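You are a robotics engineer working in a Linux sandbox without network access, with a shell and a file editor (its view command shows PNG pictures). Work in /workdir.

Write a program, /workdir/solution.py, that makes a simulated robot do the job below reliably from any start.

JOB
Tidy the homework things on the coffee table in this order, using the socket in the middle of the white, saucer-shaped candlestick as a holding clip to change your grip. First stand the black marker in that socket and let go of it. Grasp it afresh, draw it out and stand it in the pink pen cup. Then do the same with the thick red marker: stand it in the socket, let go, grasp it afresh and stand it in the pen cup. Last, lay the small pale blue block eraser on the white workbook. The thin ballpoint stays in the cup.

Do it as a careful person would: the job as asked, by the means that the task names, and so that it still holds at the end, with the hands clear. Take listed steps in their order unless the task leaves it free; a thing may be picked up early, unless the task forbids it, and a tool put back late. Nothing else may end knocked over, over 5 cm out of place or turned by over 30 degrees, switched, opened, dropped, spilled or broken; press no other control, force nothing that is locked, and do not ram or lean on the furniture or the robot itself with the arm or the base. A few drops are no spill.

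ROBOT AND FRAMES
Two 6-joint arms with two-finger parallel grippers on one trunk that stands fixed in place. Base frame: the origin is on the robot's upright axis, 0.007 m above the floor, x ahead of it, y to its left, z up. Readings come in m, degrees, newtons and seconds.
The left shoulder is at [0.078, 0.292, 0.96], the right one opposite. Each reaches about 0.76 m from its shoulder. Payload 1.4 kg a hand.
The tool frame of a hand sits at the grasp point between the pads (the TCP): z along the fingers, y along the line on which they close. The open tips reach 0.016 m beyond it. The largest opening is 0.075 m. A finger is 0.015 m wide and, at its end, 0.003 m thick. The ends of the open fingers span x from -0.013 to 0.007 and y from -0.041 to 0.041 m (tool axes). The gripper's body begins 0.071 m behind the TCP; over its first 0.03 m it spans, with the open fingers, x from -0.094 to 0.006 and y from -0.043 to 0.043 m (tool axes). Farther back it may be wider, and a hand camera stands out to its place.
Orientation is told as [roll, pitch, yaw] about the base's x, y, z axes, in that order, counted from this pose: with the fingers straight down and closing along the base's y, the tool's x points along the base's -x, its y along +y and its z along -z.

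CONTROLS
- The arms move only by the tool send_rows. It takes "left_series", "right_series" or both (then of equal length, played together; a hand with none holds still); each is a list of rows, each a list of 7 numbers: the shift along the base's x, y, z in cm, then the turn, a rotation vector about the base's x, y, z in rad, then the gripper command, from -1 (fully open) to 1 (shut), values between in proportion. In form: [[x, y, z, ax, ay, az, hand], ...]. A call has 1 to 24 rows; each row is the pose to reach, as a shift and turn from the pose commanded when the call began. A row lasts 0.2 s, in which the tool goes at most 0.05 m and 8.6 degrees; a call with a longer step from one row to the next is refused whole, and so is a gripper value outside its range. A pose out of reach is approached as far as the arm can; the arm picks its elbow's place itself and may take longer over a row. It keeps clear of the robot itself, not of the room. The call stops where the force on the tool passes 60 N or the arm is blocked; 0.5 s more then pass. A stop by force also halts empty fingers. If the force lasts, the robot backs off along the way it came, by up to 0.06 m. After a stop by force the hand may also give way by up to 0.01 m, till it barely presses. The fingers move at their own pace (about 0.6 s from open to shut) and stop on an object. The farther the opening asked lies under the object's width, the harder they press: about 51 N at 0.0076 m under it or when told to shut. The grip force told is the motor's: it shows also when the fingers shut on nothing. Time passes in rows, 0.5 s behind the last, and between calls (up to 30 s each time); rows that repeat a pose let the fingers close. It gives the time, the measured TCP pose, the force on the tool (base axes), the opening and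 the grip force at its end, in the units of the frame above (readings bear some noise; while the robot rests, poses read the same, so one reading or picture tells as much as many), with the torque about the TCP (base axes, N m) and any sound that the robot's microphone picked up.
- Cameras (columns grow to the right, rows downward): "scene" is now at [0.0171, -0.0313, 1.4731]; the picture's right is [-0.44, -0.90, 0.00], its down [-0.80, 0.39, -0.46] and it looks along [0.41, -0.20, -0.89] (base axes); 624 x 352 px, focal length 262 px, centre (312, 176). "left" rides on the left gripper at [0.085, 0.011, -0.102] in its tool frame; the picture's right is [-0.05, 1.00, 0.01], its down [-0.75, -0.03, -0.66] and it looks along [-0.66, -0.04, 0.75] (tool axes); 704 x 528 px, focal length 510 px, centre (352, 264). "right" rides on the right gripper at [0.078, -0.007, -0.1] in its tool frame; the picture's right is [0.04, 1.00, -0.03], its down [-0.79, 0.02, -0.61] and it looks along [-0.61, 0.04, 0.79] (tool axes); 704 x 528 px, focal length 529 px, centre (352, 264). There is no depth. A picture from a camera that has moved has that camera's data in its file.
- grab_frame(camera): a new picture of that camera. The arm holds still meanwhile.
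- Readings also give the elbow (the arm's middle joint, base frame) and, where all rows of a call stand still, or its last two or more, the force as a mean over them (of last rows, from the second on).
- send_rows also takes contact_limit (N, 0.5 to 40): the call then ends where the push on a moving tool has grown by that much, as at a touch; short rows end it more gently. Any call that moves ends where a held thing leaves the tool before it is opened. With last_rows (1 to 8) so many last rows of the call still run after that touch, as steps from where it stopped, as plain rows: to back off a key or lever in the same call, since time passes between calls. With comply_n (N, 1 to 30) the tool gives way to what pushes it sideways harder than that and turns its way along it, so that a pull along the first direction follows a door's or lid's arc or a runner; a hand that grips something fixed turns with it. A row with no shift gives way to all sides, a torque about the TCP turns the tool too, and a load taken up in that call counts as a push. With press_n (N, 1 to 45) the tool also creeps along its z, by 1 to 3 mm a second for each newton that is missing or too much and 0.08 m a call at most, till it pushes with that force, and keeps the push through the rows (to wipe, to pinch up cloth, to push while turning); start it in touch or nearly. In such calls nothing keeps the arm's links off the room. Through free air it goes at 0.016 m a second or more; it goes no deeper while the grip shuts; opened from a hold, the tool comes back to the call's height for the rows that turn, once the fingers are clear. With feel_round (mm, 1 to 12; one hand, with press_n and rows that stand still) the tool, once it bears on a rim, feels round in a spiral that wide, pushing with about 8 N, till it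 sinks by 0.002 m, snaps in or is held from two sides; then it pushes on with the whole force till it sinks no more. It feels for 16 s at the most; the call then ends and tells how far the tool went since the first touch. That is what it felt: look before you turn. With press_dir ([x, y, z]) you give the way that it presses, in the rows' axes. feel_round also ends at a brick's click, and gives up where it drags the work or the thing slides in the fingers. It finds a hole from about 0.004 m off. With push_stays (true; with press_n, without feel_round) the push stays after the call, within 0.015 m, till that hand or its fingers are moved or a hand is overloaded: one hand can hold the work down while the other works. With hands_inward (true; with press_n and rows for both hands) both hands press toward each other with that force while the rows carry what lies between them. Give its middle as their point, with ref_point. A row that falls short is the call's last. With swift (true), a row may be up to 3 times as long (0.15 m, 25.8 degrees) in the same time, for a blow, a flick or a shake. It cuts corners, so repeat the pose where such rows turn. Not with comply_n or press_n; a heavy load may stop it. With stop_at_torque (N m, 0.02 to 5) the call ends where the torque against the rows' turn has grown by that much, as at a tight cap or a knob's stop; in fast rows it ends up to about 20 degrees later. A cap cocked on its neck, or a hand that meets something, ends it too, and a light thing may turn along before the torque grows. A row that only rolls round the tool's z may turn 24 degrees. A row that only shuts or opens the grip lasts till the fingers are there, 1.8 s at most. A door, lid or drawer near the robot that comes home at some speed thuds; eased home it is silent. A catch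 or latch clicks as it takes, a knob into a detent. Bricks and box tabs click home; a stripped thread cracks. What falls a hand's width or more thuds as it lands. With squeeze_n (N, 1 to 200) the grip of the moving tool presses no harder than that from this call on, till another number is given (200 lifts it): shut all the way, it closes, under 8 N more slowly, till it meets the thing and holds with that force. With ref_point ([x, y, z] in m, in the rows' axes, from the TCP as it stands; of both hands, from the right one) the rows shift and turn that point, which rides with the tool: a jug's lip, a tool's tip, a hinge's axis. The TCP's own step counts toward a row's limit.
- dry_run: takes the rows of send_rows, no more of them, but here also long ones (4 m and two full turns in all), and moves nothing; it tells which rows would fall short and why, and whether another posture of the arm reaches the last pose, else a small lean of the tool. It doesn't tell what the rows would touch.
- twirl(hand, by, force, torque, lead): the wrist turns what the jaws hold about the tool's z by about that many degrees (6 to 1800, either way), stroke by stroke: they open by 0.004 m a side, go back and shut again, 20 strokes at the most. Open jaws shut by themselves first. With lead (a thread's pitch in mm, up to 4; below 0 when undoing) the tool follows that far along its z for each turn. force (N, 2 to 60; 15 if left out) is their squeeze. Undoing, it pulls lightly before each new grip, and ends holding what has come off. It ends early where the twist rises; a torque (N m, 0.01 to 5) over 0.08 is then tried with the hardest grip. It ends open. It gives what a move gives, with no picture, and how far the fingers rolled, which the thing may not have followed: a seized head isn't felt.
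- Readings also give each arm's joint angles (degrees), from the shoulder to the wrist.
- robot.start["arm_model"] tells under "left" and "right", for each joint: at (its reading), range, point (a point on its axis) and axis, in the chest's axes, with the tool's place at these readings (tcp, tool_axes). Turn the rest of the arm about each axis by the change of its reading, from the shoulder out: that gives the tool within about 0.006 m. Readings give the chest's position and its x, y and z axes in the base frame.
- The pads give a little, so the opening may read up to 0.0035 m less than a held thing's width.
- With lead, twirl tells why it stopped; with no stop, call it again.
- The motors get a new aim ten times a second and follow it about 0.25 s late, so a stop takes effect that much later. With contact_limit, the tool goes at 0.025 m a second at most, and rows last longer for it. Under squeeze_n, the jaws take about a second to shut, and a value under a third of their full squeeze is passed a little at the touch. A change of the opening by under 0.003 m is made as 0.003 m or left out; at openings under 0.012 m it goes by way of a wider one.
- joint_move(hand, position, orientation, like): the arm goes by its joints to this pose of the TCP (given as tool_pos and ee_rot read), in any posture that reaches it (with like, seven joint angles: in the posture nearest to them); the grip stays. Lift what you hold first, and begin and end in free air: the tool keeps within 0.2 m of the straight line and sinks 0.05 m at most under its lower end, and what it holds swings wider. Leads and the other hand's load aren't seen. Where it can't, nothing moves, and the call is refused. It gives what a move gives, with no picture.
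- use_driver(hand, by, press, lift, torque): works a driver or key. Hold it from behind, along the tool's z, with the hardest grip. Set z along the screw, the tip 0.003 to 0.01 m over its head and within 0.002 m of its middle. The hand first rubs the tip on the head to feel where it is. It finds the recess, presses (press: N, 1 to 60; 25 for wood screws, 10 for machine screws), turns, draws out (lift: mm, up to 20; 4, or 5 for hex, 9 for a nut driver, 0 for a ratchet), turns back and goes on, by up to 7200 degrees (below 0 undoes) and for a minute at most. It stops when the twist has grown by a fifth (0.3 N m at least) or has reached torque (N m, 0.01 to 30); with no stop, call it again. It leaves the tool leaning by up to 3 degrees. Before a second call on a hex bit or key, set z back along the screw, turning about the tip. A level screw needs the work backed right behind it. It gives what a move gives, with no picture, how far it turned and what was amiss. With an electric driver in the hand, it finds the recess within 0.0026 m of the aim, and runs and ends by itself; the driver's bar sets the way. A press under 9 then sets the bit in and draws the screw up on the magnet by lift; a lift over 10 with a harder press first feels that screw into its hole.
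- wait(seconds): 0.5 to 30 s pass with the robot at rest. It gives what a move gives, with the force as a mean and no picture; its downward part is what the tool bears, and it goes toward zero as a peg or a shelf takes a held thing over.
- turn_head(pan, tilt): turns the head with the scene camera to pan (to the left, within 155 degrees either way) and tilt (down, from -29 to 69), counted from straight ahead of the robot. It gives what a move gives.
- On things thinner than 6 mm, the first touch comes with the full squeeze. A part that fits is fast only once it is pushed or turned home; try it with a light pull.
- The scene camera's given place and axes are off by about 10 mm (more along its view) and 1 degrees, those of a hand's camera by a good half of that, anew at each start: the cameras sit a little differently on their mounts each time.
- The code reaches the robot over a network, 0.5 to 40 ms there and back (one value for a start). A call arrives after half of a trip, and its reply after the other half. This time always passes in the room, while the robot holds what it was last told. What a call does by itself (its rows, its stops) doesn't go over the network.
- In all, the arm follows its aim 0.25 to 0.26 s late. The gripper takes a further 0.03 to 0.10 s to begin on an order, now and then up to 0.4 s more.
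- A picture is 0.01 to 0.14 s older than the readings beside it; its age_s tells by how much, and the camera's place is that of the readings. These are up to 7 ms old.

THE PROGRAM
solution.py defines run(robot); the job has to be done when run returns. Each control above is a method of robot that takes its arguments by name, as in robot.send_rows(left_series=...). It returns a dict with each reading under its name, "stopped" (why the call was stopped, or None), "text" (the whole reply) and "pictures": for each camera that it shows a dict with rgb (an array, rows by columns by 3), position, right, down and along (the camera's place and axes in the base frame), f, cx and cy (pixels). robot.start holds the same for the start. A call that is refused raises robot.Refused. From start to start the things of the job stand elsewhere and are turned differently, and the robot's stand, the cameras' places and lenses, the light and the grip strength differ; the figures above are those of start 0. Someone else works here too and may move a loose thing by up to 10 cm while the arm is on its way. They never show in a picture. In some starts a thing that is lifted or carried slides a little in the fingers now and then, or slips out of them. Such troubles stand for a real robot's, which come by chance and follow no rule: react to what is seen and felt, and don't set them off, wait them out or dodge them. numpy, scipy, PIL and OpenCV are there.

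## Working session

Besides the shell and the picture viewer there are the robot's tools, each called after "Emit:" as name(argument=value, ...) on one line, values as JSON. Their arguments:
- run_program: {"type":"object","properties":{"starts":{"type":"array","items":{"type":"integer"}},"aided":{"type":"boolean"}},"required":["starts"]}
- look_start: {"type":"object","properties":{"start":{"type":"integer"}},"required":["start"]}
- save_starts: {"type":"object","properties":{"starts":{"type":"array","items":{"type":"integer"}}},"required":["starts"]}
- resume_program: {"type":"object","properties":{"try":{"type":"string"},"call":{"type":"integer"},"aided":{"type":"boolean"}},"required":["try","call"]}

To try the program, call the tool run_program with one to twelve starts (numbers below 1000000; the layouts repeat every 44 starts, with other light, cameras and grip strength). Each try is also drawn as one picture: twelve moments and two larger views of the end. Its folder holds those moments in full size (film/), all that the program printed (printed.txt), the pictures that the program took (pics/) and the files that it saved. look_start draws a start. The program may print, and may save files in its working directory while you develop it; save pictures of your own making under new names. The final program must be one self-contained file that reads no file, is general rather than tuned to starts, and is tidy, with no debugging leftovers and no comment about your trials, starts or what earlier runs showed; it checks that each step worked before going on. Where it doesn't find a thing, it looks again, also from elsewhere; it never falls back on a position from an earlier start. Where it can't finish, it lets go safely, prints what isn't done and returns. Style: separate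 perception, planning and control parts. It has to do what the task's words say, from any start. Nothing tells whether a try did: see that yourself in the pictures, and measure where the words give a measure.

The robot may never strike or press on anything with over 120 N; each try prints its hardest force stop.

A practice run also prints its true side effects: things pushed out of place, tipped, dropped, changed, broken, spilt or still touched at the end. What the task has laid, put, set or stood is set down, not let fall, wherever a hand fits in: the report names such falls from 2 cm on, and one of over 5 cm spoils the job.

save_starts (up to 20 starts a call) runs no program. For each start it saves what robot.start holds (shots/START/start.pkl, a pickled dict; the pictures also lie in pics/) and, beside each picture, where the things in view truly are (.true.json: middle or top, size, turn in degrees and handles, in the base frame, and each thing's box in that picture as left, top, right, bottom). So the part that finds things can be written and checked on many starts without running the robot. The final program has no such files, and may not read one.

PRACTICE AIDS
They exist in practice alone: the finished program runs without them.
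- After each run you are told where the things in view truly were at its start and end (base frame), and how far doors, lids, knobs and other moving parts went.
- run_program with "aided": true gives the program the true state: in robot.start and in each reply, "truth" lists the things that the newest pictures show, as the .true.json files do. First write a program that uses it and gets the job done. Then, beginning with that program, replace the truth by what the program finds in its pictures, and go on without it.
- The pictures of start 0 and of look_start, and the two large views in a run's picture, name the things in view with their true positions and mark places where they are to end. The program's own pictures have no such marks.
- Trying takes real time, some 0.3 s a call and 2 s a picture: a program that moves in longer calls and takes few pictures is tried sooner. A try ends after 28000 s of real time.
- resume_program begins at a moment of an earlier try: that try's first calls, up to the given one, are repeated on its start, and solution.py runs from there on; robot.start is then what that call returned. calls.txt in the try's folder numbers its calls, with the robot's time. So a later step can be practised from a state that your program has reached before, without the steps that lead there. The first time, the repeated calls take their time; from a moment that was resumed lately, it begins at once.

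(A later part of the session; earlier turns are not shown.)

```bash
cd /workdir/dev && ls && wc -l parts/* && cat build.sh && cat ed.py && md5sum ../solution.py
```

```text
ba
ba.py
ba2.py
ba3.py
ba4.py
ba5.py
ba6.py
ba7.py
base.py
blk.py
box2.py
boxpose.py
build.sh
cols.pkl
data
devtail.py
dump.py
e1.py
e10.py
e11.py
e12.py
e13.py
e14.py
e15.py
e16.py
e17.py
e18.py
e19.py
e2.py
e20.py
e21.py
e22.py
e23.py
e24.py
e25.py
e26.py
e27.py
e28.py
e29.py
e3.py
e4.py
e5.py
e6.py
e7.py
e8.py
e9.py
ed.py
eo.log
eo0.pkl
eo1.pkl
ev.py
feas.py
fin.py
final_v10.py
final_v11.py
fr.py
fz.py
hv.py
inj1.py
inj2.py
inj3.py
inj4.py
inj5.py
ins.py
kin.py
lay.png
lib.py
lint.py
m0.png
m1.png
m2.png
mont.py
moves.py
o0
o1
o1.txt
ov.py
parts
parts_old
parts_v10
parts_v11
parts_v2
parts_v3
parts_v4
parts_v5
parts_v6
parts_v7
parts_v8
parts_v9
plot.py
pr1.py
pr2.py
pr3.py
probe.pkl
probe_tail.py
prof.py
qs.py
reach.py
replay.py
s1.py
s2.py
s3.py
s4.py
s5.py
s6.py
sb.py
seq.py
sheet.py
short.py
shp.py
st.py
steps.py
t13.py
t_balls.py
t_cal.py
t_dev.py
t_drift.py
t_e2.py
t_e3.py
t_eo.py
t_eo2.py
t_eo3.py
t_eo4.py
t_er.py
t_err.py
t_ew.py
t_held.py
t_hole.py
t_jump.py
t_l2.py
t_l3.py
t_l4.py
t_lag.py
t_lag2.py
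t_land.py
t_lie.py
t_mh.py
t_mh2.py
t_mh3.py
t_noise.py
t_pen.py
t_plan.py
t_post.py
t_post2.py
t_prof.py
t_prof2.py
t_re.py
t_rise.py
t_scene.py
t_seq.py
t_shape.py
t_slip.py
t_sock.py
t_stand.py
t_tr.py
t_wb.py
t_wb0.py
t_wb2.py
t_wb3.py
t_wb4.py
t_wb5.py
t_wb6.py
t_wb7.py
t_wb8.py
t_x.py
tab.py
take.py
tp.py
tp0.txt
tp0n.txt
tp1.txt
tp1n.txt
tr.sh
truth.py
v.py
v0.pkl
v_0.pkl
v_16.pkl
v_2.pkl
v_23.pkl
w.py
w_0.pkl
w_16.pkl
w_2.pkl
w_23.pkl
z.py
   211 parts/p1_geometry.py
   540 parts/p2_fit.py
   132 parts/p2b_pens.py
   259 parts/p3_world.py
   403 parts/p4_plan.py
   200 parts/p5_control.py
   577 parts/p6_job.py
  2322 total
#!/bin/sh
cd /workdir/dev; cat parts/p*.py > ../solution.py; [ "$1" = final ] || cat devtail.py >> ../solution.py; python3 -c "exec(open('../solution.py').read())"
import glob
def sub(a,b,n=1):
    hit=[f for f in glob.glob('/workdir/dev/parts/p*.py') if a in open(f).read()]
    assert len(hit)==1,(len(hit),a[:80]);s=open(hit[0]).read();assert n==0 or s.count(a)==n,(s.count(a),a[:80]);open(hit[0],'w').write(s.replace(a,b))
def redef(head,new):
    """replace the def/class that starts with this line"""
    hit=[f for f in glob.glob('/workdir/dev/parts/p*.py') if '\n'+head in open(f).read()];assert len(hit)==1,(hit,head)
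    L=open(hit[0]).read().split('\n');I=[i for i,l in enumerate(L) if l.startswith(head)];assert len(I)==1,head;i=I[0];ind=len(head)-len(head.lstrip());j=i+1
    while j<len(L) and (not L[j].strip() or len(L[j])-len(L[j].lstrip())>ind): j+=1
    k=j
    while not L[k-1].strip(): k-=1
    open(hit[0],'w').write('\n'.join(L[:i]+(new.strip('\n').split('\n')+L[k:] if new.strip() else L[j:])))
980b878dda5961d30cd16cf9134de1ef  ../solution.py
```

```bash
cd /workdir/dev && sed -n 1,420p parts/p6_job*
```

```text
# ======================================================================================
# The job
# ======================================================================================

GOOD_PLAN = 0.004
# Where to feel for the socket: (distance, degrees from the way that the fingers point).
FEELING_ROUND = [(0, 0), (0, 0), (0.006, 180), (0.006, 0), (0.012, 180), (0.006, 120), (0.006, -120),
                 (0.006, 60), (0.006, -60), (0.012, 0)]


class Scout:
    """Looks about with the head and the hands, and keeps the world up to date."""

    def __init__(self, robot, arms, world):
        self.robot, self.arms, self.world = robot, arms, world

    def travel(self, arm, joints):
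        """Take an arm to these joints by a clear way, with the other arm parked."""
        if norm(arm.other.joints() - parked(arm.other.side)) > 0.3 and norm(joints - parked(arm.side)) > 0.3:
            self.travel(arm.other, parked(arm.other.side))
        space = Space(arm, self.world, other_stays=True)
        for _ in range(4):
            waypoints, clearance = space.route(arm.joints(), joints)
            if clearance > min(0, space.clearance(arm.joints())) - 0.003:
                return arm.follow(waypoints)
        raise Setback(f'the {arm.side} arm has no clear way')

    def go(self, arm, pose):
        self.travel(arm, arm.joints_for(pose))

    def rise(self, arm):
        """Lift a hand straight out from among the things."""
        lifts = np.arange(0, 0.19, 0.02)
        poses = shift(times(lifts, Z)) @ arm.pose()
        joints = arm.joints_for(poses)
        merit = np.minimum(Space(arm, self.world).clearance(joints), 0.035)
        if arm.load:
            merit += 0.01 * np.minimum(lifts, 0.06)
        margin = arm.linkage().margin(joints)
        best = np.where(margin > min(margin[0], 0) - 0.002, merit, -1).argmax()
        if best:
            arm.glide(poses[best])

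    def park(self):
        for arm in sorted(self.arms.values(), key=lambda arm: -arm.pose()[2, 3]):
            if norm(arm.joints() - parked(arm.side)) > 0.3:
                self.travel(arm, parked(arm.side))

    def scene_view(self, toward=None):
        if toward is not None:
            self.robot.turn_head(pan=float(np.arctan2(toward[1], toward[0]) / DEG), tilt=66)
        view = SceneView(self.robot.grab_frame(camera='scene')['pictures']['scene'], self.world.scene_mount)
        stand = [(STAND_EDGE_X, -0.4), (STAND_EDGE_X, 0.4), (-0.1, 0.4), (-0.1, -0.4)]
        view.hide(view.project(np.c_[stand, [STAND_Z] * 4]), margin=1)
        for arm in self.arms.values():
            links = [origin(f) for f in arm.linkage().frames(arm.joints())]
            for link, radius in zip(zip(links, links[1:]), (0.04, 0.04, 0.04, 0.035)):
                distance = norm(np.mean(link, 0) - origin(view.camera()))
                view.hide(view.project(np.array(link)), margin=int(radius / distance * view.focal))
        return view

    def survey(self):
        """Find the things roughly with the head camera, beginning with the cup."""
        world = self.world
        self.park()
        for pan in (0, -40, 40, -80, 80):
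            view = self.scene_view(heading(pan * DEG))
            cup = world.detect(view, CUP, 0.5 * heading(pan * DEG), 0.45)
            candlestick = cup and world.detect(view, CANDLESTICK, cup.position(), 0.3, least=0.4)
            if candlestick:
                break
        else:
            raise Setback('the pen cup and the candlestick are not in sight')
        others = [world.detect(view, kind, cup.position(), radius, least=0.55)
                  for kind, radius in ((WORKBOOK, 0.48), (ERASER, 0.33), (RED, 0.3))]
        for found in filter(None, [cup, candlestick, *others]):
            world.sighted(found, view, same_within=0)
        world.refine()
        self.calibrate(self.nearest_arm(world.things[CANDLESTICK].position()))
        world.supported += [world.things[kind].position() for kind in (CUP, CANDLESTICK)]
        return True

    def glance(self, kind):
        """Where the head camera sees a thing, if it does."""
        world = self.world
        if kind is BLACK:
            return None
        if not any(arm.load for arm in self.arms.values()):
            self.park()
        view = self.scene_view(world.last_place[CUP])
        found = world.detect(view, kind, world.last_place[CUP], 0.5, least=0.45)
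        return found and found.position()

    def nearest_arm(self, point):
        """The arm to look at a point with: one that is at work anyway, unless it is much farther."""
        def effort(arm):
            busy = norm(arm.joints() - parked(arm.side)) > 0.3
            return (norm((point - origin(arm.linkage().root)) * LEVEL)
                    - 0.1 * arm.calibration.done - 0.08 * busy - bool(arm.load))

        return min(self.arms.values(), key=effort)

    def calibrate(self, arm):
        """Learn an arm's errors from views of its fingers, the candlestick and the cup."""
        if arm.calibration.done:
            return
        world, views = self.world, []
        before = world.things[CANDLESTICK].position()
        arm.open()
        for joints in plan_calibration(arm, world, 6):
            self.travel(arm, joints)
            views.append(arm.look())
        world.sightings += fit_fingers(views)
        seen = 0
        for view in views:
            view.hide_hand()
            for kind in (CANDLESTICK, CUP):
                found = world.detect(view, kind, world.things[kind].position(), 0.09, UNSURE_LIFTS)
                seen += bool(found) and world.sighted(found, view, same_within=np.inf) < 0.15
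        world.refine()
        world.shift_pens(world.things[CANDLESTICK].position() - before)
        if seen < 6:
            raise Setback(f'the {arm.side} camera did not see the candlestick and the cup')
        arm.calibration.done = True

    def look_at(self, points, **wishes):
        arm = self.nearest_arm(points.mean(0))
        self.calibrate(arm)
        self.travel(arm, plan_view(arm, self.world, points, **wishes))
        return arm.look()

    def check(self, view, kind, centre=None, radius=0.12, same_within=0.01):
        """Look for a resting thing in a picture; gives how far it is from its believed place."""
        world = self.world
        detect = world.detect_pen if isinstance(kind, Pen) else world.detect
        found = detect(view, kind, world.things[kind].position() if centre is None else centre, radius)
        if not found:
            return np.nan
        gap = world.sighted(found, view, same_within)
        world.refine()
        return gap

    def areas(self, kind):
        """Where to search for a thing, the likeliest place first."""
        places = self.world.last_place
        yield places.get(kind, places.get(RED if kind is BLACK else None))
        yield self.glance(kind)
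        back = np.arctan2(-places[CUP][1], -places[CUP][0])
        for angle in (25, -25, 80, -80, 150, -150):
            yield places[CUP] + 0.21 * heading(back + angle * DEG)

    def search(self, kind, area):
        """Look over a part of the table for a resting thing; gives the view."""
        area = np.r_[area[:2], self.world.table.height()]
        view = self.look_at(area + disc(0.15, 0.045), distances=(0.35, 0.52))
        self.check(view, kind, area, 0.2)
        return view

    def confirm(self, kind, views):
        """Look at a thing where it is believed to be, till pictures from two sides agree on its place."""
        gap = np.inf
        while gap >= 0.012 and len(views) < 4:
            views.append(self.look_at(outskirts(self.world.things[kind]), unlike=views[-1:],
                                      distances=(0.22, 0.42 + 0.12 * (kind is WORKBOOK))))
            gap = self.check(views[-1], kind)
        neighbour = kind is BLACK and self.world.things.get(RED)
        if neighbour and Outline(neighbour, views[-1]).visible.mean() > 0.6:
            self.check(views[-1], RED)
        return gap < 0.012

    def see_on_paper(self):
        """Look from several sides whether the eraser lies where it was laid."""
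        views = []
        for _ in range(3):
            views.append(self.look_at(outskirts(self.world.things[ERASER]), tilts=(18, 40), unlike=views))
            if self.world.shows_on_paper(views[-1]):
                return True
        return False

    def find(self, kind):
        """Look for a resting thing where it is believed to be, then elsewhere."""
        world = self.world
        areas, area = (area for area in self.areas(kind) if area is not None), None
        while True:
            with contextlib.suppress(OutOfSight):
                views = [] if area is None else [self.search(kind, area)]
                if kind in world.things and self.confirm(kind, views):
                    world.supported.append(world.things[kind].position())
                    return True
            if kind not in (CUP, CANDLESTICK):
                world.things.pop(kind, None)
            area = next(areas, None)
            if area is None:
                return False

    def require(self, kind):
        """Find a thing anew; of the cup, also how the pens lean in it."""
        if not self.find(kind):
            raise Setback(f'the {kind.name} is not to be found')
        if kind is CUP:
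            self.find_standing(BALLPOINT, CUP)

    def find_standing(self, pen, holder):
        """Look from several sides at how the pens lean in a holder; tells whether this one is there."""
        world = self.world
        points = lathe((0.05, 0.01), (0.04, 0.12), (0.05, 0.2))[::3]
        tilts = (6, 26) if holder is CUP else (24, 45)
        views = []
        for _ in range(4):
            views.append(self.look_at(world.things[holder].position() + points, distances=(0.27, 0.4),
                                      tilts=tilts, unlike=views))
            if self.check(views[-1], holder) > 0.01:
                del views[:-1]
            if len(views) > 1 and pen in world.sight_standing(views, pen, holder):
                return True
        return False

    def locate(self, pen, holders):
        """In which of these holders a marker stands (None: it lies on the table)."""
        world = self.world
        believed, known = world.holder_of(pen), world.things.get(pen)
        for holder in sorted(holders, key=lambda holder: holder is not believed):
            if self.find_standing(pen, holder) if holder else self.find(pen):
                return holder
            world.things.pop(pen, None)
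        if believed is not CUP:
            raise Setback(f'the {pen.name} is not to be found')
        print(f'The {pen.name} was let go in the cup and is nowhere else, but is not plainly seen there.')
        known.carrier, world.things[pen] = world.things[CUP], known
        return CUP


class Insertion:
    """Brings the lower end of a held marker into the socket, by sight and then by touch."""

    def __init__(self, arm, world):
        self.arm, self.world = arm, world
        self.stance = plan_socket_stance(arm, world)
        self.socket, self.grasped = world.things[CANDLESTICK], arm.load
        self.socket_seen, self.views, self.depths, self.rimless_spots = False, [], [], 0

    def above(self, height, offset=0.0):
        """The tool's pose with the marker's end this high over the socket's floor."""
        return shift(self.socket.position() + offset) @ self.stance @ shift(height * Z) @ self.arm.load.grip()

    def outward(self, degrees):
        """A level direction, counted from the way that the fingers point."""
        return heading(degrees * DEG + np.arctan2(*axis(self.above(0), 2)[1::-1]))

    def look(self, radius):
        """Measure socket and marker anew; once seen, the socket is looked for within this radius."""
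        view = self.arm.look()
        found = self.world.detect_socket(view, self.socket, radius if self.socket_seen else 0.016)
        if found:
            self.socket, self.socket_seen = found, True
        if not self.depths:
            self.views.append(view)
            self.arm.load = measure_held(self.grasped, self.views)

    def sinks_at(self, offset):
        """Lower the marker this far from where the socket is seen; tells whether it gets past the rim."""
        arm, depths = self.arm, self.depths
        way, mouth = -axis(self.stance, 2), SOCKET_TOP - SOCKET_FLOOR
        rim = -min([-mouth, *depths])
        if depths:
            arm.glide(shift(-(depths[-1] + rim + 0.025) * way) @ arm.pose())
        arm.descend_to(self.above(rim + 0.015, offset))
        self.look(0.008 if depths else 0.003)
        arm.descend_to(self.above(rim + 0.008, offset))
        depth = arm.touch_down(self.above(mouth, offset), 0.012, way) - mouth
        depths.append(depth if depth < np.inf else arm.touch_down(self.above(0, offset), 0.022, way))
        if depths[-1] == np.inf:
            raise BadGrip(f'the {arm.load.kind.name} did not meet the candlestick')
        return depths[-1] > np.clip(min(depths) + 0.018, -0.018, -0.009)

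    def hole_at(self, distance, degrees):
        """An end that isn't well seen may also sink beside the socket; only the hole has a rim beyond it."""
        here, beyond = times([distance, distance + 0.013], self.outward(degrees))
        if not self.sinks_at(here):
            return False
        load = self.arm.load
        if load.well_seen and (not distance or load.end_clearness > 0.5):
            return True
        if not self.sinks_at(beyond):
            return self.sinks_at(here)
        self.rimless_spots += 1
        if self.rimless_spots > 1:
            raise BadGrip(f'the {load.kind.name} comes down beside the socket')
        return False

    def find_hole(self):
        return any(itertools.starmap(self.hole_at, FEELING_ROUND))


class Hands:
    """Takes things up and puts them down."""

    def __init__(self, arms, world, scout):
        self.arms, self.world, self.scout = arms, world, scout
        self.doubted, self.lowered_into_cup = {}, []

    def expect(self, seen, kind):
        """Break off for a new look at a thing that isn't seen, unless such a look found it unmoved."""
        position = self.world.things[kind].position()
        if not seen and norm(position - self.doubted.get(kind, np.inf)) > 0.012:
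            self.doubted[kind] = position
            raise Setback(f'the {kind.name} is not seen where it was')

    def pick(self, arm, kind, grip):
        """Take a resting thing off the table."""
        world, scout = self.world, self.scout
        opening = pick_opening(world, kind, grip)
        scout.calibrate(arm)
        scout.go(arm, shift(0.06 * Z) @ footing(world.things[kind]) @ grip)
        if kind is ERASER:
            self.expect(scout.check(arm.look(), kind, radius=0.025, same_within=0.02) < 0.02, kind)
        else:
            self.expect(world.track_pen(arm.look(), kind), kind)
        arm.open(opening)
        goal = footing(world.things[kind]) @ grip
        arm.misses.append(goal)
        arm.approach(goal, -Z, (0.04, 0.027, 0.01))
        beyond = -0.001 if kind is ERASER else 0.008
        depth = min(arm.touch_down(goal, beyond), beyond)
        if depth < -0.009:
            raise Setback(f'the fingers did not get down beside the {kind.name}')
        pose = shift(-depth * Z) @ world.things[kind].pose()
        if kind is not ERASER:
            world.things[kind].guess = shift(-depth * Z) @ world.things[kind].guess
            self.expect(world.track_pen(arm.look(), kind), kind)
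        arm.grasp(kind, pose)
        arm.misses.clear()
        del world.things[kind]
        arm.glide(shift(0.05 * Z) @ arm.pose())

    def lay(self, arm, spot, grip):
        """Set the load down on a footing and let go."""
        kind = arm.load.kind
        arm.approach(spot @ grip, -Z, [0.03])
        arm.touch_down(spot @ grip, beyond=0.025)
        arm.open(arm.opening + 0.018)
        self.world.put(kind, spot)
        self.world.last_place[kind] = origin(spot)
        arm.glide(shift(0.06 * Z) @ arm.pose())
        arm.open()

    def fetch(self, kind, grips):
        """Take a thing in one of these grips; if none is in reach, only lay it where one will be."""
        merit, arm, grip = plan_pick(self.arms, self.world, kind, grips)
        relay = plan_relay(self.arms, self.world, kind, grips) if merit < GOOD_PLAN else [-1]
        if max(merit, relay[0]) < -0.02:
            raise Setback(f'the {kind.name} cannot be reached')
        if merit > relay[0] - 0.002:
            self.pick(arm, kind, grip)
            return arm
        _, arm, first_grip, spot, grip = relay
        self.pick(arm, kind, first_grip)
        self.scout.go(arm, shift(0.05 * Z) @ spot @ grip)
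        self.lay(arm, spot, grip)
        return None

    def let_stand(self, arm, holder, opening):
        """Let go of a marker whose lower end is down in a holder, and draw the hand back."""
        world, pen = self.world, arm.load.kind
        stance = shift(-world.things[holder].position()) @ arm.pose() @ inverse(arm.load.grip())
        arm.open(opening)
        world.put(holder, footing(world.things[holder]))
        world.things[pen] = world.standing(pen, holder, origin(stance), axis(stance, 2))
        world.last_place[pen] = world.things[holder].position()
        arm.glide(shift(0.025 * Z) @ arm.pose() @ shift(-0.05 * Z))
        self.scout.rise(arm)
        arm.open()

    def stand_in_socket(self, arm):
        """Look at a held marker against several grounds, then lower it into the socket and let go."""
        insertion = Insertion(arm, self.world)
        asides = insertion.above(0.1, 0.05 * heading(np.arange(6) * 60 * DEG))
        for pose in asides[np.argsort(-Space(arm, self.world).ease(asides, enough=0.05))[:3]]:
            self.scout.go(arm, pose)
            insertion.look(0.016)
        self.scout.go(arm, insertion.above(0.1))
        insertion.look(0.008)
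        arm.descend_to(insertion.above(0.065, 0.008 * insertion.outward(0)))
        insertion.look(0.003)
        self.expect(insertion.socket_seen, CANDLESTICK)
        if not insertion.find_hole():
            raise Setback(f'the {arm.load.kind.name} did not go into the socket')
        self.let_stand(arm, CANDLESTICK, FULLY_OPEN)

    def regrasp(self, pen):
        """Grasp the marker in the socket afresh and draw it out."""
        world, scout = self.world, self.scout
        merit, arm, grip = plan_regrasp(self.arms, world, pen)
        if merit < -0.015:
            raise Setback(f'the {pen.name} cannot be taken from the socket to the cup')
        scout.calibrate(arm)
        scout.go(arm, lower_end(world.things[pen]) @ grip @ shift(-0.06 * Z))
        view = arm.look()
        holder_shows = Outline(world.things[CANDLESTICK], view).visible.mean() > 0.4
        if holder_shows:
            self.expect(scout.check(view, CANDLESTICK) < 0.01, CANDLESTICK)
        self.expect(world.track_pen(view, pen) or holder_shows, pen)
        arm.open(0.045)
        foot = lower_end(world.things[pen])
        arm.approach(foot @ grip, axis(foot @ grip, 2), (0.035, 0.012, 0))
        arm.grasp(pen, world.things[pen].pose())
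        del world.things[pen]
        world.put(CANDLESTICK, footing(world.things[CANDLESTICK]))
        pivot = world.things[CANDLESTICK].position() + 0.02 * Z
        upright = shift(pivot) @ swing(axis(foot, 2), Z) @ shift(-pivot) @ arm.pose()
        arm.glide(shift(0.008 * Z) @ upright, pace=0.3)
        arm.approach(shift(0.06 * Z) @ upright, Z, (0.045, 0.03, 0))
        return arm

    def stand_in_cup(self, arm):
        """Lower a held marker to the cup's floor and let go.

        A marker that has slid in the fingers meets the floor early, so each further attempt allows for more.
```

```bash
cd /workdir/dev && sed -n 420,580p parts/p6_job*; cat parts/p5_control.py
```

```text
        A marker that has slid in the fingers meets the floor early, so each further attempt allows for more.
        """
        world, scout, pen = self.world, self.scout, arm.load.kind
        stance = plan_cup_stance(arm, world)

        def above(height):
            return shift(world.things[CUP].position()) @ stance @ shift(height * Z) @ arm.load.grip()

        scout.go(arm, above(CUP_HOVER))
        view = arm.look()
        arm.load = measure_held(arm.load, [view])
        if Outline(world.things[CUP], view).visible.mean() < 0.4:
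            view = scout.scene_view()
        self.expect(scout.check(view, CUP, radius=0.05) < 0.015, CUP)
        arm.descend_to(above(CUP_TOP + 0.005))
        allowance = min(0.014 + 0.014 * self.lowered_into_cup.count(pen), 0.04)
        self.lowered_into_cup.append(pen)
        if not -allowance < arm.touch_down(above(0), 0.025, -axis(stance, 2)) < np.inf:
            raise Setback(f'the {pen.name} did not go down to the bottom of the cup')
        self.let_stand(arm, CUP, 0.035)

    def lay_on_workbook(self, arm):
        world, scout = self.world, self.scout
        spots, dislike = workbook_spots(world)
        _, spot, grip = plan_laying(arm, world, spots, dislike, without=[WORKBOOK])
        scout.go(arm, shift(0.06 * Z) @ spot @ grip)
        self.expect(scout.check(scout.scene_view(), WORKBOOK, radius=0.04) < 0.02, WORKBOOK)
        self.lay(arm, spot, grip)

    def put_down(self, arm):
        """Get rid of a load safely: on a free spot, else in the socket, else right beneath."""
        spots, room = free_spots(self.world, arm.load.kind, 600)
        merit, spot, grip = plan_laying(arm, self.world, spots, np.maximum(0.025 - room, 0))
        try:
            if merit < -0.002 and arm.load.kind is not ERASER:
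                self.stand_in_socket(arm)
            else:
                self.scout.go(arm, shift(0.05 * Z) @ spot @ grip)
                self.lay(arm, spot, grip)
        except Setback:
            if arm.load:
                arm.touch_down(arm.pose(), beyond=0.2)
                arm.open()

    def recover(self):
        """After a setback, get both hands free and clear."""
        for arm in self.arms.values():
            self.scout.rise(arm)
            if arm.load:
                self.put_down(arm)
                self.scout.rise(arm)
            if arm.lost:
                self.world.last_place.update([arm.lost])
                arm.lost = None
            arm.open()


class Job:
    """Looks at how far each part of the job has got, and takes the next step from there."""

    def __init__(self, robot):
        self.arms = {side: Arm(robot, side) for side in SIDES}
        self.arms['left'].other, self.arms['right'].other = self.arms['right'], self.arms['left']
        self.world = World()
        self.scout = Scout(robot, self.arms, self.world)
        self.hands = Hands(self.arms, self.world, self.scout)
        self.stood_in_socket = set()

    def persist(self, advance, setbacks=7):
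        """Advance a part of the job till it is seen to be done."""
        troubled = False
        for _ in range(20):
            try:
                if troubled:
                    self.hands.recover()
                troubled, done = False, advance()
                self.hands.doubted.clear()
                if done:
                    return
            except Setback as setback:
                troubled, setbacks = True, setbacks - 1
                if not setbacks:
                    raise
                print(f'Trying again: {setback}.')
        raise Setback('too many attempts')

    def deliver(self, arm, put, target, attempts=4):
        """Put a load in its place, looking at that place again after a failure."""
        for left in reversed(range(attempts)):
            try:
                return put(arm)
            except Setback as setback:
                if not left or not arm.load or isinstance(setback, BadGrip):
                    raise
                print(f'Trying again: {setback}.')
                self.scout.rise(arm)
                self.scout.require(target)

    def look_over_table(self):
        for kind in (ERASER, RED, WORKBOOK):
            self.scout.find(kind)
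        self.scout.find_standing(BALLPOINT, CUP)
        return True

    def advance_marker(self, pen):
        scout, hands = self.scout, self.hands
        holder = scout.locate(pen, [CANDLESTICK] + [CUP] * (pen in self.stood_in_socket) + [None])
        if holder is CANDLESTICK:
            self.stood_in_socket.add(pen)
            scout.require(CUP)
            self.deliver(hands.regrasp(pen), hands.stand_in_cup, CUP)
        elif holder is None:
            arm = hands.fetch(pen, grips_for_socket(self.arms, self.world, pen))
            if arm:
                self.deliver(arm, hands.stand_in_socket, CANDLESTICK)
        return holder is CUP

    def advance_eraser(self):
        scout, hands, world = self.scout, self.hands, self.world

        def laid():
            return ERASER in world.things and world.on_workbook(world.things[ERASER].corners())

        scout.require(WORKBOOK)
        if not (laid() and scout.see_on_paper()):
            scout.require(ERASER)
        if laid():
            return True
        arm = hands.fetch(ERASER, grips_for_workbook(self.arms, world))
        if arm:
            self.deliver(arm, hands.lay_on_workbook, WORKBOOK)
        return False

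    def withdraw(self):
        self.hands.recover()
        self.scout.park()
        return True

    def run(self):
        parts = {'find the table': self.scout.survey,
                 'look over the things': self.look_over_table,
                 'stand the black marker in the cup': lambda: self.advance_marker(BLACK),
                 'stand the red marker in the cup': lambda: self.advance_marker(RED),
                 'lay the eraser on the workbook': self.advance_eraser}
        try:
            for name in list(parts):
                self.persist(parts[name])
                del parts[name]
        except Setback as setback:
            print(f'Not done, as {setback}:', '; '.join(parts) + '.')
        try:
            self.persist(self.withdraw, setbacks=4)
        except Setback as setback:
            print(f'The hands are not drawn back, as {setback}.')


def run(robot):
    Job(robot).run()


# ======================================================================================
# Control
# ======================================================================================

class Setback(Exception):
    """A step did not go as planned; the job looks again and decides what to do."""


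class OutOfSight(Setback):
    """A place cannot be looked at."""


class BadGrip(Setback):
    """The load doesn't sit in the fingers as believed; it has to be put down and taken anew."""


class Arm:
    """Moves one arm in true coordinates, allowing for its calibration and its joints' friction."""

    FRICTION_LAG = np.array([0.19, 0.72, 0.22, 0.25, 0.36, 0.26]) * DEG + BACKLASH
    GENTLE_SQUEEZE, FULL_SQUEEZE = 15, 200  # newtons

    def __init__(self, robot, side):
        self.robot, self.side, self.calibration = robot, side, Calibration(side)
        self.other = self.load = self.lost = None
        self.grip, self.misses, self.fell_short = -1.0, [], False
        self.told_joints, self.backlash, self.lag = np.zeros((3, 6))
        self.note(robot.start)
        self.look(robot.start['pictures'].get(side))

    def note(self, reply):
        rotation = Rotation.from_euler('xyz', reply[self.side + '_ee_rot'], degrees=True)
        told = frame(rotation.as_matrix(), reply[self.side + '_tool_pos']) @ FINGERS_DOWN
        before, self.told_joints = self.told_joints, self.calibration.nominal.joints(told)
        self.backlash = np.clip(self.backlash + before - self.told_joints, -BACKLASH, BACKLASH)
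        self.opening = reply[self.side + '_gripper_width']

    def linkage(self):
        return self.calibration.linkage()

    def offset(self, told):
        """How far the joints truly are from these readings, apart from their backlash."""
        calibration = self.calibration
        return calibration.joint_error.value + self.view.slack.value + calibration.nominal.droop(told)

    def readings_for(self, joints):
        return joints - self.offset(joints - self.offset(joints))

    def joints(self):
        return self.told_joints + self.offset(self.told_joints) + self.backlash

    def joints_for(self, poses):
        """The joints for these tool poses; a roll that is only just past its limit is kept at it."""
        joints = self.linkage().joints(poses)
        roll = (joints[..., 5] - self.calibration.joint_error.value[5]) / DEG
        excess = roll - np.clip(roll, -ROLL_LIMIT, ROLL_LIMIT)
        joints[..., 5] -= np.where(abs(excess) < 3, excess * DEG, 0)
        return joints

    def pose(self):
        return self.linkage().tool(self.joints())

    def mount(self):
        return self.view.mount()

    def look(self, picture=None):
        picture = picture or self.robot.grab_frame(camera=self.side)['pictures'][self.side]
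        self.view = HandView(picture, self.calibration, self.told_joints, self.backlash, self.opening)
        return self.masked(self.view) if self.calibration.done else self.view

    def masked(self, view):
        view.hide_hand()
        if self.load:
            view.hide(Outline(self.load, view).pixels, margin=3)
        return view

    def blank_view(self):
        """The latest view with only the hand, as it is now, masked: for planning the next."""
        view = copy.copy(self.view)
        view.opening = self.opening
        return self.masked(view)

    def send(self, changes, **options):
        """Play rows, each given as a shift and a rotation vector from where the call begins."""
        rows = [[*map(float, np.r_[100 * moved, turned]), self.grip] for moved, turned in changes]
        try:
            reply = self.robot.send_rows(**{self.side + '_series': rows}, **options)
        except self.robot.Refused as refusal:
            raise Setback(f'a move was refused: {refusal}') from refusal
        self.note(reply)
        self.fell_short = any('out of reach' in key for key in reply)
        if self.load and self.opening < 0.006:
            self.lost, self.load = (self.load.kind, origin(self.pose() @ self.load.local())), None
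            raise Setback(f'the {self.lost[0].name} slipped out of the fingers')
        if reply['stopped']:
            raise Setback(f"the {self.side} arm stopped: {reply['stopped']}")

    def follow(self, waypoints, pace=1.0):
        """Go through joint waypoints; the command leads each joint by its friction lag."""
        corners = self.readings_for(np.vstack([self.joints(), waypoints]))
        if abs(corners[-1, 5]) > (ROLL_LIMIT + 2) * DEG:
            raise Setback(f'the {self.side} wrist cannot turn that far')
        fine = np.linspace(corners[:-1], corners[1:], 40, axis=1).reshape(-1, 6)
        poses = self.calibration.nominal.tool(fine)
        steps = inverse(poses[:-1]) @ poses[1:]
        rows = np.r_[0, np.cumsum(np.maximum(norm(origin(steps)) / 0.025, norm(turn_of(steps)) / (5 * DEG)))]
        eased = np.interp(np.linspace(0, 1, int(rows[-1] / pace) + 3), [0, 0.2, 0.8, 1], [0, 0.13, 0.87, 1])
        path = np.transpose([np.interp(eased * rows[-1], rows, column) for column in fine.T])
        commands = [path[0] + self.lag]
        for before, q in zip(path, path[1:]):
            self.lag = np.clip(self.lag + 12 * (q - before), -self.FRICTION_LAG, self.FRICTION_LAG)
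            commands.append(q + self.lag)
        commands.append(commands[-1])
        for first in range(0, len(commands) - 1, 24):
            part = self.calibration.nominal.tool(commands[first:first + 25])
            self.play(part)
            if norm(origin(part[-1] - self.calibration.nominal.tool(self.told_joints))) > 0.035:
                if not self.fell_short:  # all rows have run, so the tool presses on something
                    self.play(part[::-1])
                raise Setback(f'the {self.side} arm was held up on its way')

    def play(self, poses):
        """Command these poses in turn; the first stands for the present command."""
        self.send(zip(origin(poses[1:] - poses[0]), turn_of(poses[1:] @ inverse(poses[0]))))

    def glide(self, goal, pace=0.5):
        """Go in a straight line."""
        start = self.pose()
        part = np.linspace(0, 1, 7)[1:]
        poses = turn(times(part, turn_of(goal @ inverse(start)))) @ start
        poses[:, :3, 3] = origin(start) + times(part, origin(goal) - origin(start))
        self.follow(self.joints_for(poses), pace)

    def approach(self, goal, way, gaps):
        """Go to a pose by stops at these distances before it; no joint that bears weight reverses."""
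        for gap in gaps:
            if dot(origin(goal) - origin(self.pose()), way) > gap + 0.001:
                self.glide(shift(-gap * way) @ goal)

    def descend_to(self, goal):
        """Come to a pose from above, as the arm does most exactly."""
        if self.joints_for(goal)[1] < self.joints()[1] + 0.7 * DEG:
            self.glide(shift(0.03 * Z) @ goal)
        self.approach(goal, -Z, [0.006])
        if self.pose()[2, 3] > goal[2, 3] + 0.024:
            raise Setback(f'the {self.side} hand met something on its way down')
        self.glide(goal)

    def inch(self, offset):
        """A short step that the joints' friction has already been taken up for."""
        joints = np.linspace(self.joints(), self.joints_for(shift(offset) @ self.pose()), 3)
        self.play(self.calibration.nominal.tool(self.readings_for(joints)))

    def touch_down(self, goal, beyond, way=-Z):
        """Go on till the tool or its load is borne; gives how far beyond the goal that was."""
        def depth():
            return dot(origin(self.pose()) - origin(goal), way)

        self.glide(shift(0.002 * way) @ self.pose())
        pressed, touches = 0.0, 0
        while depth() < beyond:
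            before = depth()
            step = 0.003 if pressed > 0.002 else np.clip(0.3 * abs(before), 0.003, 0.009)
            astray = origin(self.pose()) - origin(goal) - before * way
            self.inch(step * way - np.clip(0.4 * astray, -0.001, 0.001))
            pressed = max(0.0, min(pressed, 0.0022) + step - (depth() - before) - 0.0003)
            touches = touches + 1 if pressed > 0.003 and step < 0.004 else 0
            if touches >= (2 if before < -0.02 else 1):  # so early, a joint may merely have stuck
                reached = depth()
                if not self.load:
                    self.inch(-pressed * way)
                return min(reached, beyond)
        return np.inf

    def open(self, opening=FULLY_OPEN):
        self.load = None
        if abs(opening - self.opening) > 0.002 or self.grip == 1:
            self.grip = float(max(-1, 1 - 2 * opening / FULLY_OPEN))
            self.send([(0 * Z, 0 * Z)] * 3)

    def grasp(self, kind, pose):
        """Shut the fingers on a thing at this pose, gently at first, and note how it sits between them."""
        before, self.grip = self.opening, 1.0
        try:
            for squeeze in (self.GENTLE_SQUEEZE, self.FULL_SQUEEZE):
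                self.send([(0 * Z, 0 * Z)] * 3, squeeze_n=squeeze)
            held = inverse(self.pose()) @ pose
            width = kind.extent()[abs(held[1, :3]).argmax()]
            if not width - 0.007 < self.opening < width + 0.006:
                raise Setback(f'the fingers did not shut on the {kind.name}')
        except Setback:
            self.open(before)
            raise
        if isinstance(kind, Pen):
            along = unit(axis(held, 2) * [1, 0, 1])
            middle = origin(swing(axis(held, 2), along) @ held) * [1, 0, 1]
            held = frame(np.transpose([np.cross(Y, along), Y, along]), middle)
        self.load = Held(kind, held)
```

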